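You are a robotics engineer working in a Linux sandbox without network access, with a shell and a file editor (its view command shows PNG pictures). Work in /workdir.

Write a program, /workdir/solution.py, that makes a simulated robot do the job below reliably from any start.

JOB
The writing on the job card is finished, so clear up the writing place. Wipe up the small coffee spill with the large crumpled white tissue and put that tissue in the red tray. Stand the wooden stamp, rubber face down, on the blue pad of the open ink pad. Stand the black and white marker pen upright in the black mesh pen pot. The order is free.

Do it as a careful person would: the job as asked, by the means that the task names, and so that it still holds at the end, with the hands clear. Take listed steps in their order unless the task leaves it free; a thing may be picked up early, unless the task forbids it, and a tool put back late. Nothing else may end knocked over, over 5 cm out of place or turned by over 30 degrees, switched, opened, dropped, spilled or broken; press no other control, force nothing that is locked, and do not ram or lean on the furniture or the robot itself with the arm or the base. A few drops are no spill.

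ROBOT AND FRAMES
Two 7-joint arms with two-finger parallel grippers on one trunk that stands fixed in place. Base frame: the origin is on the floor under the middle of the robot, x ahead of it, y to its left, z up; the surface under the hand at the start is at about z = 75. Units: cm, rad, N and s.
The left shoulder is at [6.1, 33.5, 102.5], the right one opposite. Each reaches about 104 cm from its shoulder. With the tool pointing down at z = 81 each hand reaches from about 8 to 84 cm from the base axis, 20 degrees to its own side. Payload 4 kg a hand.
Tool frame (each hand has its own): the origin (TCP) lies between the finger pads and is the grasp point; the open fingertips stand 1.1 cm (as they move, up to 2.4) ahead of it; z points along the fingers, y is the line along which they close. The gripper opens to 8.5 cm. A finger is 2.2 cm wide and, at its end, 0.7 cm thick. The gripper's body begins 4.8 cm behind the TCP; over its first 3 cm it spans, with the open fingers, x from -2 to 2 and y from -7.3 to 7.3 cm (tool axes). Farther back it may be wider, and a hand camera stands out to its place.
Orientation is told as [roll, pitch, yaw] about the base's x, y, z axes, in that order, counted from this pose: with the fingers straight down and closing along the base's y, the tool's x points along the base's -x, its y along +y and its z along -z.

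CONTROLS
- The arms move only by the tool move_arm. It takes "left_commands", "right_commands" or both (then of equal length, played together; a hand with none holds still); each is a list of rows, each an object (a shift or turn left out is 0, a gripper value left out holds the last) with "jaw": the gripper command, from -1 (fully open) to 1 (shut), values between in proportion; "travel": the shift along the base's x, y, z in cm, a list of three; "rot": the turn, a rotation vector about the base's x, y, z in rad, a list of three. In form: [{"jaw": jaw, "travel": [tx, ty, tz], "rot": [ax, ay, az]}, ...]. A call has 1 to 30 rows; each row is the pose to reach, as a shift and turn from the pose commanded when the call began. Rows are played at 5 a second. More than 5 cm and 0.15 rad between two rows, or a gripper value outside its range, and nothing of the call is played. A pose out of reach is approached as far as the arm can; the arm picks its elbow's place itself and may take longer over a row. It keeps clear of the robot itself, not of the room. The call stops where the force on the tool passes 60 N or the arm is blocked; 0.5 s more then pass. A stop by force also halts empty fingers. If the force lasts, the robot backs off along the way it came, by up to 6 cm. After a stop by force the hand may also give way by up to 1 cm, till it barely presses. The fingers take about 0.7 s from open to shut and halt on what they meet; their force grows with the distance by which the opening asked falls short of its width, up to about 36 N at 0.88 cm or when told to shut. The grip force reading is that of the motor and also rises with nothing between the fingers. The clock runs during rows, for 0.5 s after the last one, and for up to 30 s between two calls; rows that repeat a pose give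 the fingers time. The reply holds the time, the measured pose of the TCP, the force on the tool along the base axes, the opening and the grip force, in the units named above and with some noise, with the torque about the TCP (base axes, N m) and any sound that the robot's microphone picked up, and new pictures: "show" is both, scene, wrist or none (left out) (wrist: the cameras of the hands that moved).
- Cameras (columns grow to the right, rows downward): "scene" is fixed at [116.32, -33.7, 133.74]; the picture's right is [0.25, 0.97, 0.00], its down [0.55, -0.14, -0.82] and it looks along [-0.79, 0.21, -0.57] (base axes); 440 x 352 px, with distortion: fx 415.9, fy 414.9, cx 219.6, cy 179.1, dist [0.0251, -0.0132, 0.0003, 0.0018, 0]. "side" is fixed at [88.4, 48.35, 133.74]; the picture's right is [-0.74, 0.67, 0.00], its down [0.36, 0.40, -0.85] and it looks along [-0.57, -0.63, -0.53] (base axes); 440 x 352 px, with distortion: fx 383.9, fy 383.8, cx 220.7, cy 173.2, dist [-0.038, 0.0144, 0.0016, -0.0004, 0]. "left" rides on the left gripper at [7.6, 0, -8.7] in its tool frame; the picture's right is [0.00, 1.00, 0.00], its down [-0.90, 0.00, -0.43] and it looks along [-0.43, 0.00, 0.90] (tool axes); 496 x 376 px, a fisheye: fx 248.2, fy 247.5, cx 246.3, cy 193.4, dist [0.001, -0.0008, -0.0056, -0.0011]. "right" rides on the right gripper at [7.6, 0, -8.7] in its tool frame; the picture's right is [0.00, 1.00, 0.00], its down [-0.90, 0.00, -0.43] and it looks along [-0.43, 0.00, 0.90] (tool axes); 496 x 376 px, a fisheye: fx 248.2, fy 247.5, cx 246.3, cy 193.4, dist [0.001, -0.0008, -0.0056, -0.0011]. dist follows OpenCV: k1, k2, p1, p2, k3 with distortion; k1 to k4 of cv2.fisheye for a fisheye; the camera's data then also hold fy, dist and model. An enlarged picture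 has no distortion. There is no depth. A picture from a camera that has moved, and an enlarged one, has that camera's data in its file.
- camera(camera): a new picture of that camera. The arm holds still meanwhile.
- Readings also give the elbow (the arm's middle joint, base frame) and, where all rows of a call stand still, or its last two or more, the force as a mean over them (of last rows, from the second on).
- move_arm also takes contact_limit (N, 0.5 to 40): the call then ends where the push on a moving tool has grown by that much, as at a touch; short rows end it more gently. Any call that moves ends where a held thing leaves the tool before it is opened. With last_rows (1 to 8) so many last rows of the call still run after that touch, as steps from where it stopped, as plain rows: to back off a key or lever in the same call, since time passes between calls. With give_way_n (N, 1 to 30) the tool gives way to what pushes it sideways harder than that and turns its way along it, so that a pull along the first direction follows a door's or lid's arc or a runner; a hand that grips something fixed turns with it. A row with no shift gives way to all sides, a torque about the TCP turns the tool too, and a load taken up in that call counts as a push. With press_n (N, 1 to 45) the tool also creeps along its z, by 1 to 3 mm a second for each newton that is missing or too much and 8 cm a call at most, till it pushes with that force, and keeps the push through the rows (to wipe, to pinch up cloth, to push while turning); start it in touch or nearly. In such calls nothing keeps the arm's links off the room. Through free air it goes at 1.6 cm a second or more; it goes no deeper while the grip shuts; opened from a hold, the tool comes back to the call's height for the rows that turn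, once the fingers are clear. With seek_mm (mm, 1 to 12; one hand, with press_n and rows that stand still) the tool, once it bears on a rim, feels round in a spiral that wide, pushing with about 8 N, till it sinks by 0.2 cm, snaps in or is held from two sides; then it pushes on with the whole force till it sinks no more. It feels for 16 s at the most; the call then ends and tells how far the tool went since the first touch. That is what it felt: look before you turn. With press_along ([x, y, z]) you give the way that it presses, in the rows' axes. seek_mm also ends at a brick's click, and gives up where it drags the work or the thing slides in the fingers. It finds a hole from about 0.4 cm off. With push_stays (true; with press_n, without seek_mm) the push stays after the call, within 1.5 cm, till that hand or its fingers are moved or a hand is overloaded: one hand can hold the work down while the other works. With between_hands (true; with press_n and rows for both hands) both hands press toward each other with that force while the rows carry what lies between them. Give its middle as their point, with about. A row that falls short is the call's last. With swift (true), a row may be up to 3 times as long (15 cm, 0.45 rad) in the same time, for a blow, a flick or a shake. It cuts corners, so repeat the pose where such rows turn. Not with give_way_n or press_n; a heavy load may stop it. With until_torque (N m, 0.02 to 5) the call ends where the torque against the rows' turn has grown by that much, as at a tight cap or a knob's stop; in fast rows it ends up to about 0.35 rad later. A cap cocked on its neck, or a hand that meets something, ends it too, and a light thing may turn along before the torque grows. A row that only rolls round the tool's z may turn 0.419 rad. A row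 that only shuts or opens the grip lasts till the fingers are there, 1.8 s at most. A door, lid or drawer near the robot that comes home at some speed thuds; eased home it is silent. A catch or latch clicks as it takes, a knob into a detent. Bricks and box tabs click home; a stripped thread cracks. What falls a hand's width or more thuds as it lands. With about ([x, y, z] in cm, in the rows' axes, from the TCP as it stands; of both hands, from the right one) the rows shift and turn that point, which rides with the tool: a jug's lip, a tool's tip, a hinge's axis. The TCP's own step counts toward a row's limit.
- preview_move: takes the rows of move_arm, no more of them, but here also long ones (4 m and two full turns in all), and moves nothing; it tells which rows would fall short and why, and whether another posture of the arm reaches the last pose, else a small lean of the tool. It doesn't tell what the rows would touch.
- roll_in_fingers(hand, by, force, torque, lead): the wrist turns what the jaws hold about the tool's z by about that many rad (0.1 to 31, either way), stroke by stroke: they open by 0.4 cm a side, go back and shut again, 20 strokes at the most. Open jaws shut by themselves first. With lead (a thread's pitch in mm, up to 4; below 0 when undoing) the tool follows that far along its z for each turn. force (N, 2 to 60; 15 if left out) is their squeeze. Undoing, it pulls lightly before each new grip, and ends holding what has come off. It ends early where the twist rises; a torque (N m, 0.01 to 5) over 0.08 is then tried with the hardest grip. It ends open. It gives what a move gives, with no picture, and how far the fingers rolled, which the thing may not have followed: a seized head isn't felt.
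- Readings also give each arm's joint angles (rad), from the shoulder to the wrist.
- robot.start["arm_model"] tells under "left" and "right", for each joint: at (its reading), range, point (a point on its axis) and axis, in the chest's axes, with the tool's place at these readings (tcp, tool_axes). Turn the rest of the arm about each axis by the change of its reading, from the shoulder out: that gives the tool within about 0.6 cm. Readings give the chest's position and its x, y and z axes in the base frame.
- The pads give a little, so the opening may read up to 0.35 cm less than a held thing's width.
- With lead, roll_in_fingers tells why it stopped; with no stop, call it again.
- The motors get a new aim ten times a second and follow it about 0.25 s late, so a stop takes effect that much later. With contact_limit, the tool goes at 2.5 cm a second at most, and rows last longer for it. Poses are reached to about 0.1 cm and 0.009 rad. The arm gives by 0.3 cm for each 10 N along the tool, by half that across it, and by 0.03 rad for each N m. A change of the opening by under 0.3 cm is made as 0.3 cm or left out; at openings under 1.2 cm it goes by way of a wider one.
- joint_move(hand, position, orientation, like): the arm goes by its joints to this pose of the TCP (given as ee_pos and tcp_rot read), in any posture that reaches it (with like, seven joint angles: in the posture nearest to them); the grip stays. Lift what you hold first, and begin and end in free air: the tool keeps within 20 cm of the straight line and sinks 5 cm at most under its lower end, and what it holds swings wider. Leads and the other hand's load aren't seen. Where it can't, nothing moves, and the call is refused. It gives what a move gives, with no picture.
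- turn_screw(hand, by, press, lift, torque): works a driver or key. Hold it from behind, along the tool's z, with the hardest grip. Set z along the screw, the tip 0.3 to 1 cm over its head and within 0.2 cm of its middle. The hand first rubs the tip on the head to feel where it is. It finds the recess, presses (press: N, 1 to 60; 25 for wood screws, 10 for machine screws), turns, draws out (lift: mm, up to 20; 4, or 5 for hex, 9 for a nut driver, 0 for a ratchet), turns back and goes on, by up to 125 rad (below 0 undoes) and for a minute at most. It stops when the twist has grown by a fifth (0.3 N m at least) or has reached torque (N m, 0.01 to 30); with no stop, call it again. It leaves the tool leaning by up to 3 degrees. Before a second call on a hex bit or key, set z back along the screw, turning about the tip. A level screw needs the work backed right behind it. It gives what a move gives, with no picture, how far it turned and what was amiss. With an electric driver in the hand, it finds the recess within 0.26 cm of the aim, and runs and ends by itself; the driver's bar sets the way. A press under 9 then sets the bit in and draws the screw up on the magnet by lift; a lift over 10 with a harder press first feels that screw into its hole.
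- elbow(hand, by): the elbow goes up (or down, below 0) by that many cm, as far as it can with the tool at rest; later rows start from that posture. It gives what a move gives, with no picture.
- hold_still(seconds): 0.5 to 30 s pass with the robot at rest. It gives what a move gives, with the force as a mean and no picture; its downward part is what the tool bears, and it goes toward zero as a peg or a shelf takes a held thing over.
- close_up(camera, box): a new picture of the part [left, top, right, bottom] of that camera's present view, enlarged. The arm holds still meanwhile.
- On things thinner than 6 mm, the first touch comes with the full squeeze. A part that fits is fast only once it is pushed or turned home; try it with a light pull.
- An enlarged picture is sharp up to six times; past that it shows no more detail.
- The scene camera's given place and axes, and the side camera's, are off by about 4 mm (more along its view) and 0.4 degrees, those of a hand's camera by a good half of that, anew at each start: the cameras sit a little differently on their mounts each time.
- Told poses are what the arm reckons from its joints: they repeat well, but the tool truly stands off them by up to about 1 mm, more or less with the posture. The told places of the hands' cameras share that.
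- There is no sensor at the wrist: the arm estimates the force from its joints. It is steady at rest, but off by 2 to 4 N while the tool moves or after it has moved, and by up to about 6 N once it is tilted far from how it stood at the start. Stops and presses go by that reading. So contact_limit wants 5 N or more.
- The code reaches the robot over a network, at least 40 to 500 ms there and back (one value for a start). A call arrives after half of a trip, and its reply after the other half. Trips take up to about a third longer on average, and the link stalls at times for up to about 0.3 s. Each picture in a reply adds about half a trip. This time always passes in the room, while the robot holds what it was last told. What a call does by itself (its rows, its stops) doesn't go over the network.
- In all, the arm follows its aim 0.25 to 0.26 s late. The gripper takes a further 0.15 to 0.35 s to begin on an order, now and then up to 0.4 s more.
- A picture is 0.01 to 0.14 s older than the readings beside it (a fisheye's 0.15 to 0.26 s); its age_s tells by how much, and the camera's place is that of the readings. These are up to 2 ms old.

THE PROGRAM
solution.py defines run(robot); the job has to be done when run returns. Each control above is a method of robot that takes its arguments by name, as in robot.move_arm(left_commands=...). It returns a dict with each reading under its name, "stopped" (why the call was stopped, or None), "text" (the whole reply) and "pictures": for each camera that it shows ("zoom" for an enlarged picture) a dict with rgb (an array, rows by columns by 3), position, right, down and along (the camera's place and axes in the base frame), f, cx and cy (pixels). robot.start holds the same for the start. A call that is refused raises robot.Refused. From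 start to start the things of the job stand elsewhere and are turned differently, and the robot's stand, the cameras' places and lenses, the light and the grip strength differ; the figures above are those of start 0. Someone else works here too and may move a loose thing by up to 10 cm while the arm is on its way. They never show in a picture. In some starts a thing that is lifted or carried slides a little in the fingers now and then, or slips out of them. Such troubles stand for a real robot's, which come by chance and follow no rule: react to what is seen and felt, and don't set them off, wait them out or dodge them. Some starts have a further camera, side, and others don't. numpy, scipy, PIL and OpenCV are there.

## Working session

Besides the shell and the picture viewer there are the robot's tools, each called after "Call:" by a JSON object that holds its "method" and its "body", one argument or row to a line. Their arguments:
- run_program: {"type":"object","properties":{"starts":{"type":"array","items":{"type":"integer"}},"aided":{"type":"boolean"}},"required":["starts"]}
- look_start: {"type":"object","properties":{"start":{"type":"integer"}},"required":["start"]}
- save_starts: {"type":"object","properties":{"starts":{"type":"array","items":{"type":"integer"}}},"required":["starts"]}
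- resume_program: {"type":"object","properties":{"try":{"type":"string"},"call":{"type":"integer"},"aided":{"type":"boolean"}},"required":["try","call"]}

Start 0 reads:
clock: 0.0
left_ee_pos: [53.04, 11.9, 102.02]
left_tcp_rot: [0.0, 0.0, 0.0]
left_contact_force: [0.0, 0.0, 0.0]
left_ft_torque: [0.0, 0.0, 0.0]
left_gripper_width: 8.51
left_gripper_force: 0.1
left_joint angles: [0.14, 0.567, -0.506, 1.237, 0.269, 1.401, 2.519]
left_elbow: [28.19, 30.5, 138.09]
right_ee_pos: [46.65, -27.86, 103.41]
right_tcp_rot: [0.0, 0.0, 0.0]
right_contact_force: [0.0, 0.0, 0.0]
right_ft_torque: [0.0, 0.0, 0.0]
right_gripper_width: 8.51
right_gripper_force: 0.0
right_joint angles: [-0.705, 0.654, -1.449, 1.569, 0.651, 1.497, 2.374]
right_elbow: [24.4, -50.09, 136.31]
chest position: [-0.01, -0.01, 102.49]
chest axes: [[1.0, 0.0004, 0.0], [-0.0004, 1.0, 0.0], [0.0, 0.0, 1.0]]
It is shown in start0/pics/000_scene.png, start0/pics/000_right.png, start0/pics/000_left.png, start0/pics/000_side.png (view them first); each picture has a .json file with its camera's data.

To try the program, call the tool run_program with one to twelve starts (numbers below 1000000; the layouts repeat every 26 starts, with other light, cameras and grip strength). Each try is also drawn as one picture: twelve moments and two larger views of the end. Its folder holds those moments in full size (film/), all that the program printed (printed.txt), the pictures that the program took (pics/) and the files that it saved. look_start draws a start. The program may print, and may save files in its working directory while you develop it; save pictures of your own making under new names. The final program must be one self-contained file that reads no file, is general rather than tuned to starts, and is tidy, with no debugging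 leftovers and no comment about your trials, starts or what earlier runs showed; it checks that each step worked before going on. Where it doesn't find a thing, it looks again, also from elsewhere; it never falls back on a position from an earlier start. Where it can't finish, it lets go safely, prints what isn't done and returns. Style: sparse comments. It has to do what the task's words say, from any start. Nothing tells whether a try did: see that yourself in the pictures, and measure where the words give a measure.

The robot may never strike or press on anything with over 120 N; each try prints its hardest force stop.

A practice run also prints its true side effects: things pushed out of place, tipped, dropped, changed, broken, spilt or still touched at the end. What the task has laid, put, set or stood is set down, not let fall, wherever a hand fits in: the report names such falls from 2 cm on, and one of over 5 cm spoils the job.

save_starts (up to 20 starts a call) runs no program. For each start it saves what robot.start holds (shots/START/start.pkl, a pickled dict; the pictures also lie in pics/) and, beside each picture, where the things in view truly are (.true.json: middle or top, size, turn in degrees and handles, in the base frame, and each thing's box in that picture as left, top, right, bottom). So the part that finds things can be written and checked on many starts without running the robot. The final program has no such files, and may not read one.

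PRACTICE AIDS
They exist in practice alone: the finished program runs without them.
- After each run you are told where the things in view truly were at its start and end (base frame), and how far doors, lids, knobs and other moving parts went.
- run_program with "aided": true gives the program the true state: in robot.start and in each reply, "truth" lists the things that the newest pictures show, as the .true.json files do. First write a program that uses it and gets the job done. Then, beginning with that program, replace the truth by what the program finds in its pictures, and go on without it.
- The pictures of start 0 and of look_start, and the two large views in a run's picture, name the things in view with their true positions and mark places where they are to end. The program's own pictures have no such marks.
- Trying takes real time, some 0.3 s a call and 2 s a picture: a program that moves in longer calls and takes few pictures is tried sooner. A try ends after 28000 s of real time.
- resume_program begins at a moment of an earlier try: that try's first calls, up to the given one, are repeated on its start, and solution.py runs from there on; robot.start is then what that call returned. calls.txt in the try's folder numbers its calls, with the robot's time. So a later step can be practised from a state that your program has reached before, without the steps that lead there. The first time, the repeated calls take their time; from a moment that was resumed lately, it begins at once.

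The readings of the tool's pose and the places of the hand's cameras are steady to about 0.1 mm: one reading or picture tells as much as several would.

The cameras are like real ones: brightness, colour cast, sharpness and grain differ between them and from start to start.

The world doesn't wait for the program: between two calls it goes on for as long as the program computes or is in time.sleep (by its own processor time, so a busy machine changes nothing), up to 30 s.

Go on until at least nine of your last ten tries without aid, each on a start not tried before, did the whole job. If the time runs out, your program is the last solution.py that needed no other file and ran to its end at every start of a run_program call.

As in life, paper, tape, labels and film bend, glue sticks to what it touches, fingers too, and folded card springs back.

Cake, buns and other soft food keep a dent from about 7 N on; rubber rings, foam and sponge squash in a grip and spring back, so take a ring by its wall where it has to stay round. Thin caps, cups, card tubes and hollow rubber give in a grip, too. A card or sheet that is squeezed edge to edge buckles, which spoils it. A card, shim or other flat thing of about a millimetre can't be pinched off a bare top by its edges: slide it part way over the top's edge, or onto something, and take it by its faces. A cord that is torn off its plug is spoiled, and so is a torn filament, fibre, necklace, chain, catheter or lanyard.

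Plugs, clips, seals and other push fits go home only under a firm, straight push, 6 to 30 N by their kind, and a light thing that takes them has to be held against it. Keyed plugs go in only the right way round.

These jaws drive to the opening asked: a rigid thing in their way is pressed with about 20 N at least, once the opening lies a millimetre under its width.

```bash
cd /workdir; ls -laR . | head -50; cat start0/pics/*.json; nproc; free -g; python3 -c "import cv2, scipy, numpy; print(cv2.__version__, scipy.__version__, numpy.__version__)"; pip list 2>/dev/null
```

```text
.:
total 16
drwxr-xr-x  4 agent agent 4096 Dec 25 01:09 .
drwxr-xr-x 22 root  root  4096 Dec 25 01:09 ..
drwxr-xr-x  2 agent agent 4096 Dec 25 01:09 pics
drwxr-xr-x  3 agent agent 4096 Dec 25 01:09 start0

./pics:
total 8
drwxr-xr-x 2 agent agent 4096 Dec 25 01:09 .
drwxr-xr-x 4 agent agent 4096 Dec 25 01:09 ..

./start0:
total 12
drwxr-xr-x 3 agent agent 4096 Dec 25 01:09 .
drwxr-xr-x 4 agent agent 4096 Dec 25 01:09 ..
drwxr-xr-x 2 agent agent 4096 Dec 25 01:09 pics

./start0/pics:
total 1004
drwxr-xr-x 2 agent agent   4096 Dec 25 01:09 .
drwxr-xr-x 3 agent agent   4096 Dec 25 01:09 ..
-rw-r--r-- 1 agent agent    269 Jan  1  1970 000_left.json
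-rw-r--r-- 1 agent agent 264525 Jan  1  1970 000_left.png
-rw-r--r-- 1 agent agent    271 Jan  1  1970 000_right.json
-rw-r--r-- 1 agent agent 274415 Jan  1  1970 000_right.png
-rw-r--r-- 1 agent agent    274 Jan  1  1970 000_scene.json
-rw-r--r-- 1 agent agent 238106 Jan  1  1970 000_scene.png
-rw-r--r-- 1 agent agent    273 Jan  1  1970 000_side.json
-rw-r--r-- 1 agent agent 220026 Jan  1  1970 000_side.png
{"position": [45.36, 11.79, 110.6], "right": [-0.0003, 1.0, 0.0002], "down": [0.9028, 0.0002, 0.4301], "along": [0.4301, 0.0003, -0.9028], "f": 248.2, "cx": 246.3, "cy": 193.4, "fy": 247.5, "dist": [0.001, -0.0008, -0.0056, -0.0011], "model": "fisheye", "age_s": 0.174}{"position": [39.09, -27.88, 112.16], "right": [-0.0003, 1.0, 0.0009], "down": [0.9027, -0.0001, 0.4303], "along": [0.4303, 0.001, -0.9027], "f": 248.2, "cx": 246.3, "cy": 193.4, "fy": 247.5, "dist": [0.001, -0.0008, -0.0056, -0.0011], "model": "fisheye", "age_s": 0.234}{"position": [116.32, -33.7, 133.74], "right": [0.2519, 0.9677, 0.0], "down": [0.5528, -0.1439, -0.8208], "along": [-0.7943, 0.2068, -0.5712], "f": 415.9, "cx": 219.6, "cy": 179.1, "fy": 414.9, "dist": [0.0251, -0.0132, 0.0003, 0.0018, 0], "model": "radial", "age_s": 0.082}{"position": [88.4, 48.35, 133.74], "right": [-0.7407, 0.6719, 0.0], "down": [0.3584, 0.3951, -0.8458], "along": [-0.5683, -0.6265, -0.5334], "f": 383.9, "cx": 220.7, "cy": 173.2, "fy": 383.8, "dist": [-0.038, 0.0144, 0.0016, -0.0004, 0], "model": "radial", "age_s": 0.088}2
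               total        used        free      shared  buff/cache   available
Mem:               3           0           3           0           0           3
Swap:              0           0           0
4.12.0 1.16.1 2.3.5
```

View /workdir/start0/pics/000_scene.png

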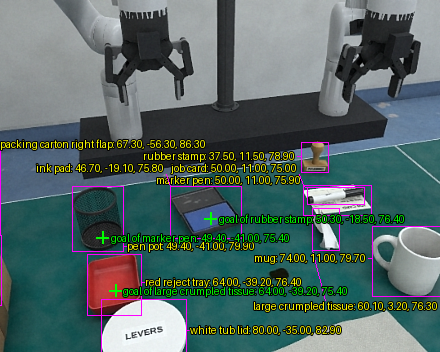

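View /workdir/start0/pics/000_right.png

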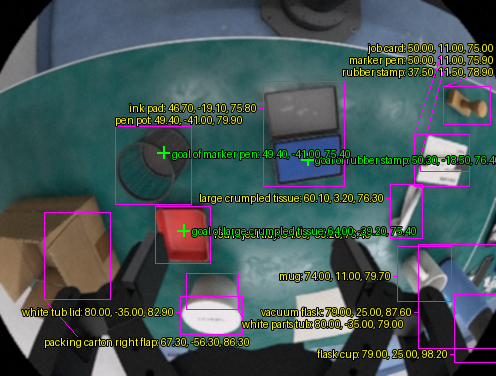

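View /workdir/start0/pics/000_left.png

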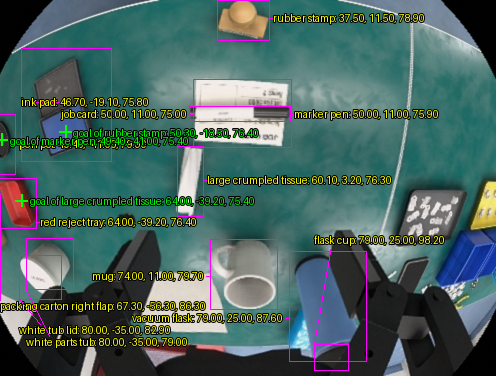

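View /workdir/start0/pics/000_side.png

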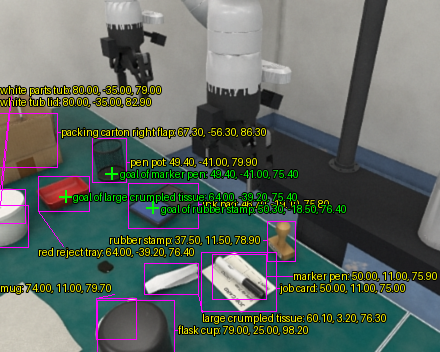

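Call:
{"method": "save_starts", "body": {
  "starts": [0,1,2,3,4,5,6,7,8,9,10,11,12,13,14,15,16,17,18,19]
}}

```text
shots/0: start.pkl, pics/000_scene.true.json, pics/000_right.true.json, pics/000_left.true.json, pics/000_side.true.json
shots/1: start.pkl, pics/000_scene.true.json, pics/000_right.true.json, pics/000_left.true.json, pics/000_side.true.json
shots/2: start.pkl, pics/000_scene.true.json, pics/000_right.true.json, pics/000_left.true.json, pics/000_side.true.json
shots/3: start.pkl, pics/000_scene.true.json, pics/000_right.true.json, pics/000_left.true.json, pics/000_side.true.json
shots/4: start.pkl, pics/000_scene.true.json, pics/000_right.true.json, pics/000_left.true.json, pics/000_side.true.json
shots/5: start.pkl, pics/000_scene.true.json, pics/000_right.true.json, pics/000_left.true.json, pics/000_side.true.json
shots/6: start.pkl, pics/000_scene.true.json, pics/000_right.true.json, pics/000_left.true.json, pics/000_side.true.json
shots/7: start.pkl, pics/000_scene.true.json, pics/000_right.true.json, pics/000_left.true.json, pics/000_side.true.json
shots/8: start.pkl, pics/000_scene.true.json, pics/000_right.true.json, pics/000_left.true.json, pics/000_side.true.json
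shots/9: start.pkl, pics/000_scene.true.json, pics/000_right.true.json, pics/000_left.true.json, pics/000_side.true.json
shots/10: start.pkl, pics/000_scene.true.json, pics/000_right.true.json, pics/000_left.true.json, pics/000_side.true.json
shots/11: start.pkl, pics/000_scene.true.json, pics/000_right.true.json, pics/000_left.true.json, pics/000_side.true.json
shots/12: start.pkl, pics/000_scene.true.json, pics/000_right.true.json, pics/000_left.true.json, pics/000_side.true.json
shots/13: start.pkl, pics/000_scene.true.json, pics/000_right.true.json, pics/000_left.true.json, pics/000_side.true.json
shots/14: start.pkl, pics/000_scene.true.json, pics/000_right.true.json, pics/000_left.true.json, pics/000_side.true.json
shots/15: start.pkl, pics/000_scene.true.json, pics/000_right.true.json, pics/000_left.true.json, pics/000_side.true.json
shots/16: start.pkl, pics/000_scene.true.json, pics/000_right.true.json, pics/000_left.true.json, pics/000_side.true.json
shots/17: start.pkl, pics/000_scene.true.json, pics/000_right.true.json, pics/000_left.true.json, pics/000_side.true.json
shots/18: start.pkl, pics/000_scene.true.json, pics/000_right.true.json, pics/000_left.true.json, pics/000_side.true.json
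shots/19: start.pkl, pics/000_scene.true.json, pics/000_right.true.json, pics/000_left.true.json, pics/000_side.true.json
```

Call:
{"method": "save_starts", "body": {
  "starts": [20,21,22,23,24,25,26,27,28,29,30,31,32,33,34,35,36,37,38,39]
}}

```text
shots/20: start.pkl, pics/000_scene.true.json, pics/000_right.true.json, pics/000_left.true.json, pics/000_side.true.json
shots/21: start.pkl, pics/000_scene.true.json, pics/000_right.true.json, pics/000_left.true.json, pics/000_side.true.json
shots/22: start.pkl, pics/000_scene.true.json, pics/000_right.true.json, pics/000_left.true.json, pics/000_side.true.json
shots/23: start.pkl, pics/000_scene.true.json, pics/000_right.true.json, pics/000_left.true.json, pics/000_side.true.json
shots/24: start.pkl, pics/000_scene.true.json, pics/000_right.true.json, pics/000_left.true.json, pics/000_side.true.json
shots/25: start.pkl, pics/000_scene.true.json, pics/000_right.true.json, pics/000_left.true.json, pics/000_side.true.json
shots/26: start.pkl, pics/000_scene.true.json, pics/000_right.true.json, pics/000_left.true.json, pics/000_side.true.json
shots/27: start.pkl, pics/000_scene.true.json, pics/000_right.true.json, pics/000_left.true.json, pics/000_side.true.json
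shots/28: start.pkl, pics/000_scene.true.json, pics/000_right.true.json, pics/000_left.true.json, pics/000_side.true.json
shots/29: start.pkl, pics/000_scene.true.json, pics/000_right.true.json, pics/000_left.true.json, pics/000_side.true.json
shots/30: start.pkl, pics/000_scene.true.json, pics/000_right.true.json, pics/000_left.true.json, pics/000_side.true.json
shots/31: start.pkl, pics/000_scene.true.json, pics/000_right.true.json, pics/000_left.true.json, pics/000_side.true.json
shots/32: start.pkl, pics/000_scene.true.json, pics/000_right.true.json, pics/000_left.true.json, pics/000_side.true.json
shots/33: start.pkl, pics/000_scene.true.json, pics/000_right.true.json, pics/000_left.true.json, pics/000_side.true.json
shots/34: start.pkl, pics/000_scene.true.json, pics/000_right.true.json, pics/000_left.true.json, pics/000_side.true.json
shots/35: start.pkl, pics/000_scene.true.json, pics/000_right.true.json, pics/000_left.true.json, pics/000_side.true.json
shots/36: start.pkl, pics/000_scene.true.json, pics/000_right.true.json, pics/000_left.true.json, pics/000_side.true.json
shots/37: start.pkl, pics/000_scene.true.json, pics/000_right.true.json, pics/000_left.true.json, pics/000_side.true.json
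shots/38: start.pkl, pics/000_scene.true.json, pics/000_right.true.json, pics/000_left.true.json, pics/000_side.true.json
shots/39: start.pkl, pics/000_scene.true.json, pics/000_right.true.json, pics/000_left.true.json, pics/000_side.true.json
```

```bash
cd /workdir; ls shots/0 shots/0/pics; cat shots/0/pics/000_scene.true.json; echo; cat shots/0/pics/000_left.true.json; python3 -c "
import pickle
s=pickle.load(open('shots/0/start.pkl','rb'))
for k,v in s.items():
    if k=='pictures':
        for c,p in v.items(): print(c,{a:(b if a!='rgb' else b.shape) for a,b in p.items()})
    else: print(k,v)
"
```

```text
shots/0:
pics
start.pkl

shots/0/pics:
000_left.json
000_left.png
000_left.true.json
000_right.json
000_right.png
000_right.true.json
000_scene.json
000_scene.png
000_scene.true.json
000_side.json
000_side.png
000_side.true.json
{"time_s": 0.0, "things": [{"name": "large crumpled tissue", "centre": [60.1, 3.2, 76.3], "corners": [[54.9, 2.8, 75.0], [65.1, 0.7, 76.5], [65.8, 3.3, 76.3], [55.4, 5.4, 75.0]], "top_z": 77.8, "own_corners": [[65.7, 2.7, 77.1], [62.2, 1.9, 75.4], [55.2, 4.5, 75.0], [54.9, 4.6, 77.1]], "lies_open": 0.29, "box": [312, 208, 339, 250]}, {"name": "reject tray", "top": [64.0, -39.2, 75.4], "size": [9.6, 7.1], "yaw": 0.0}, {"name": "rubber stamp", "centre": [37.5, 11.5, 78.9], "size": [6.0, 3.2, 7.8], "yaw": 76.0, "tilt": 0, "foot_top_z": [75.0, 82.8], "box": [301, 142, 328, 172]}, {"name": "ink pad", "top": [50.3, -18.5, 76.4], "size": [9.6, 5.8], "yaw": 100.0}, {"name": "marker pen", "centre": [50.0, 11.0, 75.9], "size": [13.5, 2.0, 1.8], "yaw": 90.0, "tilt": 0, "foot_top_z": [75.0, 76.8], "box": [307, 187, 364, 204]}, {"name": "pen pot", "top": [49.4, -41.0, 75.4], "size": [5.5, 5.5], "yaw": 133.0}, {"name": "job card", "centre": [50.0, 11.0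, 75.0], "size": [12.7, 9.0, 0.0], "yaw": -94.0, "tilt": 0, "foot_top_z": [75.0, 75.0], "box": [303, 185, 371, 215]}, {"name": "pen pot", "centre": [49.4, -41.0, 79.9], "size": [8.0, 8.0, 9.8], "yaw": 133.0, "tilt": 0, "foot_top_z": [75.0, 84.8], "box": [72, 186, 123, 251]}, {"name": "flask cup", "centre": [79.0, 25.0, 98.2], "size": [7.4, 7.2, 6.6], "yaw": 90.0, "tilt": 0, "foot_top_z": [94.9, 101.5]}, {"name": "ink pad", "centre": [46.7, -19.1, 75.8], "size": [11.0, 14.4, 1.6], "yaw": 100.0, "tilt": 0, "foot_top_z": [75.0, 76.6], "box": [170, 186, 241, 238]}, {"name": "mug", "centre": [74.0, 11.0, 79.7], "size": [11.6, 7.8, 9.5], "yaw": -130.0, "tilt": 0, "foot_top_z": [75.0, 84.5], "handles": [[70.6, 6.9, 80.5]], "box": [372, 226, 447, 296]}, {"name": "vacuum flask", "centre": [79.0, 25.0, 87.6], "size": [7.6, 7.6, 25.3], "yaw": 90.0, "tilt": 0, "foot_top_z": [75.0, 100.3]}, {"name": "red reject tray", "centre": [64.0, -39.2, 76.4], "size": [11.0, 8.5, 2.8], "yaw": 0.0, "tilt": 0, "foot_top_z": [75.0, 77.8], "box": [87, 254, 141, 315]}, {"name": "packing carton right flap", "centre": [67.3, -56.3, 86.3], "handles": [[67.3, -56.0, 90.8]], "moves": "turns", "axis": [-1.0, -0.05, 0.0], "pivot": [67.3, -56.8, 81.2], "now": 5.0, "shut_open": [-90.0, 60.0], "box": [-6, 235, 1, 305]}, {"name": "white tub lid", "centre": [80.0, -35.0, 82.9], "size": [11.5, 11.5, 0.9], "yaw": 90.0, "tilt": 0, "foot_top_z": [82.4, 83.3], "box": [101, 299, 186, 359]}, {"name": "white parts tub", "centre": [80.0, -35.0, 79.0], "size": [10.8, 10.5, 8.0], "yaw": 90.0, "tilt": 0, "foot_top_z": [75.0, 83.0]}]}
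{"time_s": 0.0, "things": [{"name": "large crumpled tissue", "centre": [60.1, 3.2, 76.3], "corners": [[54.9, 2.8, 75.0], [65.1, 0.7, 76.5], [65.8, 3.3, 76.3], [55.4, 5.4, 75.0]], "top_z": 77.8, "own_corners": [[65.7, 2.7, 77.1], [62.2, 1.9, 75.4], [55.2, 4.5, 75.0], [54.9, 4.6, 77.1]], "lies_open": 0.29, "box": [177, 146, 203, 216]}, {"name": "reject tray", "top": [64.0, -39.2, 75.4], "size": [9.6, 7.1], "yaw": 0.0}, {"name": "rubber stamp", "centre": [37.5, 11.5, 78.9], "size": [6.0, 3.2, 7.8], "yaw": 76.0, "tilt": 0, "foot_top_z": [75.0, 82.8], "box": [217, 0, 269, 40]}, {"name": "ink pad", "top": [50.3, -18.5, 76.4], "size": [9.6, 5.8], "yaw": 100.0}, {"name": "marker pen", "centre": [50.0, 11.0, 75.9], "size": [13.5, 2.0, 1.8], "yaw": 90.0, "tilt": 0, "foot_top_z": [75.0, 76.8], "box": [189, 106, 290, 121]}, {"name": "pen pot", "top": [49.4, -41.0, 75.4], "size": [5.5, 5.5], "yaw": 133.0}, {"name": "job card", "centre": [50.0, 11.0, 75.0], "size": [12.7, 9.0, 0.0], "yaw": -94.0, "tilt": 0, "foot_top_z": [75.0, 75.0], "box": [193, 79, 291, 147]}, {"name": "pen pot", "centre": [49.4, -41.0, 79.9], "size": [8.0, 8.0, 9.8], "yaw": 133.0, "tilt": 0, "foot_top_z": [75.0, 84.8], "box": [-31, 114, 15, 174]}, {"name": "flask cup", "centre": [79.0, 25.0, 98.2], "size": [7.4, 7.2, 6.6], "yaw": 90.0, "tilt": 0, "foot_top_z": [94.9, 101.5], "box": [314, 344, 348, 370]}, {"name": "ink pad", "centre": [46.7, -19.1, 75.8], "size": [11.0, 14.4, 1.6], "yaw": 100.0, "tilt": 0, "foot_top_z": [75.0, 76.6], "box": [21, 48, 111, 161]}, {"name": "mug", "centre": [74.0, 11.0, 79.7], "size": [11.6, 7.8, 9.5], "yaw": -130.0, "tilt": 0, "foot_top_z": [75.0, 84.5], "handles": [[70.6, 6.9, 80.5]], "box": [210, 239, 277, 309]}, {"name": "vacuum flask", "centre": [79.0, 25.0, 87.6], "size": [7.6, 7.6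, 25.3], "yaw": 90.0, "tilt": 0, "foot_top_z": [75.0, 100.3], "box": [289, 251, 366, 361]}, {"name": "red reject tray", "centre": [64.0, -39.2, 76.4], "size": [11.0, 8.5, 2.8], "yaw": 0.0, "tilt": 0, "foot_top_z": [75.0, 77.8], "box": [-1, 178, 36, 228]}, {"name": "packing carton right flap", "centre": [67.3, -56.3, 86.3], "handles": [[67.3, -56.0, 90.8]], "moves": "turns", "axis": [-1.0, -0.05, 0.0], "pivot": [67.3, -56.8, 81.2], "now": 5.0, "shut_open": [-90.0, 60.0], "box": [-31, 193, 0, 283]}, {"name": "white tub lid", "centre": [80.0, -35.0, 82.9], "size": [11.5, 11.5, 0.9], "yaw": 90.0, "tilt": 0, "foot_top_z": [82.4, 83.3], "box": [19, 255, 61, 299]}, {"name": "white parts tub", "centre": [80.0, -35.0, 79.0], "size": [10.8, 10.5, 8.0], "yaw": 90.0, "tilt": 0, "foot_top_z": [75.0, 83.0], "box": [26, 238, 73, 289]}]}stopped None
text clock: 0.0
left_ee_pos: [53.04, 11.9, 102.02]
left_tcp_rot: [0.0, 0.0, 0.0]
left_contact_force: [0.0, 0.0, 0.0]
left_ft_torque: [0.0, 0.0, 0.0]
left_gripper_width: 8.51
left_gripper_force: 0.1
left_joint angles: [0.14, 0.567, -0.506, 1.237, 0.269, 1.401, 2.519]
left_elbow: [28.19, 30.5, 138.09]
right_ee_pos: [46.65, -27.86, 103.41]
right_tcp_rot: [0.0, 0.0, 0.0]
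right_contact_force: [0.0, 0.0, 0.0]
right_ft_torque: [0.0, 0.0, 0.0]
right_gripper_width: 8.51
right_gripper_force: 0.0
right_joint angles: [-0.705, 0.654, -1.449, 1.569, 0.651, 1.497, 2.374]
right_elbow: [24.4, -50.09, 136.31]
chest position: [-0.01, -0.01, 102.49]
chest axes: [[1.0, 0.0004, 0.0], [-0.0004, 1.0, 0.0], [0.0, 0.0, 1.0]]
clock 0.0
left_ee_pos [53.04, 11.9, 102.02]
left_tcp_rot [0.0, 0.0, 0.0]
left_contact_force [0.0, 0.0, 0.0]
left_ft_torque [0.0, 0.0, 0.0]
left_gripper_width 8.51
left_gripper_force 0.1
left_joint angles [0.14, 0.567, -0.506, 1.237, 0.269, 1.401, 2.519]
left_elbow [28.19, 30.5, 138.09]
right_ee_pos [46.65, -27.86, 103.41]
right_tcp_rot [0.0, 0.0, 0.0]
right_contact_force [0.0, 0.0, 0.0]
right_ft_torque [0.0, 0.0, 0.0]
right_gripper_width 8.51
right_gripper_force 0.0
right_joint angles [-0.705, 0.654, -1.449, 1.569, 0.651, 1.497, 2.374]
right_elbow [24.4, -50.09, 136.31]
chest position [-0.01, -0.01, 102.49]
chest axes [[1.0, 0.0004, 0.0], [-0.0004, 1.0, 0.0], [0.0, 0.0, 1.0]]
scene {'position': array([116.32, -33.7 , 133.74]), 'right': array([0.2519, 0.9677, 0.    ]), 'down': array([ 0.5528, -0.1439, -0.8208]), 'along': array([-0.7943,  0.2068, -0.5712]), 'f': 415.9, 'cx': 219.6, 'cy': 179.1, 'fy': 414.9, 'dist': array([ 0.0251, -0.0132,  0.0003,  0.0018,  0.    ]), 'model': 'radial', 'age_s': 0.082, 'rgb': (352, 440, 3)}
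right {'position': array([ 39.09, -27.88, 112.16]), 'right': array([-3.e-04,  1.e+00,  9.e-04]), 'down': array([ 9.027e-01, -1.000e-04,  4.303e-01]), 'along': array([ 0.4303,  0.001 , -0.9027]), 'f': 248.2, 'cx': 246.3, 'cy': 193.4, 'fy': 247.5, 'dist': array([ 0.001 , -0.0008, -0.0056, -0.0011]), 'model': 'fisheye', 'age_s': 0.234, 'rgb': (376, 496, 3)}
left {'position': array([ 45.36,  11.79, 110.6 ]), 'right': array([-3.e-04,  1.e+00,  2.e-04]), 'down': array([9.028e-01, 2.000e-04, 4.301e-01]), 'along': array([ 4.301e-01,  3.000e-04, -9.028e-01]), 'f': 248.2, 'cx': 246.3, 'cy': 193.4, 'fy': 247.5, 'dist': array([ 0.001 , -0.0008, -0.0056, -0.0011]), 'model': 'fisheye', 'age_s': 0.174, 'rgb': (376, 496, 3)}
side {'position': array([ 88.4 ,  48.35, 133.74]), 'right': array([-0.7407,  0.6719,  0.    ]), 'down': array([ 0.3584,  0.3951, -0.8458]), 'along': array([-0.5683, -0.6265, -0.5334]), 'f': 383.9, 'cx': 220.7, 'cy': 173.2, 'fy': 383.8, 'dist': array([-0.038 ,  0.0144,  0.0016, -0.0004,  0.    ]), 'model': 'radial', 'age_s': 0.088, 'rgb': (352, 440, 3)}
arm_model {'left': {'at': [0.1398, 0.56776, -0.50649, 1.23796, 0.26843, 1.4008, 2.51799], 'range': [[-3.05433, 3.05433], [-2.19911, 2.19911], [-3.05433, 3.05433], [0.03491, 2.53073], [-3.05433, 3.05433], [-2.04204, 2.04204], [-3.05433, 3.05433]], 'point': [[6.0, 33.0, -12.84], [6.08, 33.53, 0.0], [17.37, 32.59, 17.74], [28.24, 30.49, 35.64], [44.58, 17.98, 32.28], [53.04, 11.87, 30.49], [53.04, 11.86, 13.74]], 'axis': [[0.0, 0.0, -1.0], [0.1394, 0.9902, 0.0], [0.5326, -0.075, 0.8431], [0.5268, 0.809, -0.2609], [0.8001, -0.5756, -0.1691], [0.584, 0.8117, 0.0005], [0.0003, 0.0004, -1.0]], 'slides': [False, False, False, False, False, False, False], 'tcp': [53.04, 11.87, -0.46], 'tool_axes': [[-1.0, 0.0, -0.0003], [0.0,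 1.0, 0.0004], [0.0003, 0.0004, -1.0]]}, 'right': {'at': [-0.70476, 0.65415, -1.44845, 1.56853, 0.65048, 1.49732, 2.37435], 'range': [[-3.05433, 3.05433], [-2.19911, 2.19911], [-3.05433, 3.05433], [0.03491, 2.53073], [-3.05433, 3.05433], [-2.04204, 2.04204], [-3.05433, 3.05433]], 'point': [[6.0, -33.0, -12.84], [5.65, -33.41, 0.0], [14.99, -42.19, 16.7], [24.41, -50.1, 33.78], [39.04, -35.28, 32.65], [46.63, -27.93, 31.88], [46.63, -27.91, 15.13]], 'axis': [[0.0, 0.0, 1.0], [0.6478, 0.7618, 0.0], [-0.4635, 0.3942, -0.7936], [-0.5209, 0.6033, 0.6039], [-0.7178, -0.6924, 0.0725], [-0.6943, 0.7197, 0.0], [-0.0006, -0.0006, 1.0]], 'slides': [False, False, False, False, False, False, False], 'tcp': [46.64, -27.9, 0.93], 'tool_axes': [[-1.0, -0.0001, -0.0006], [-0.0001, 1.0, 0.0006], [0.0006, 0.0006, -1.0]]}}
```

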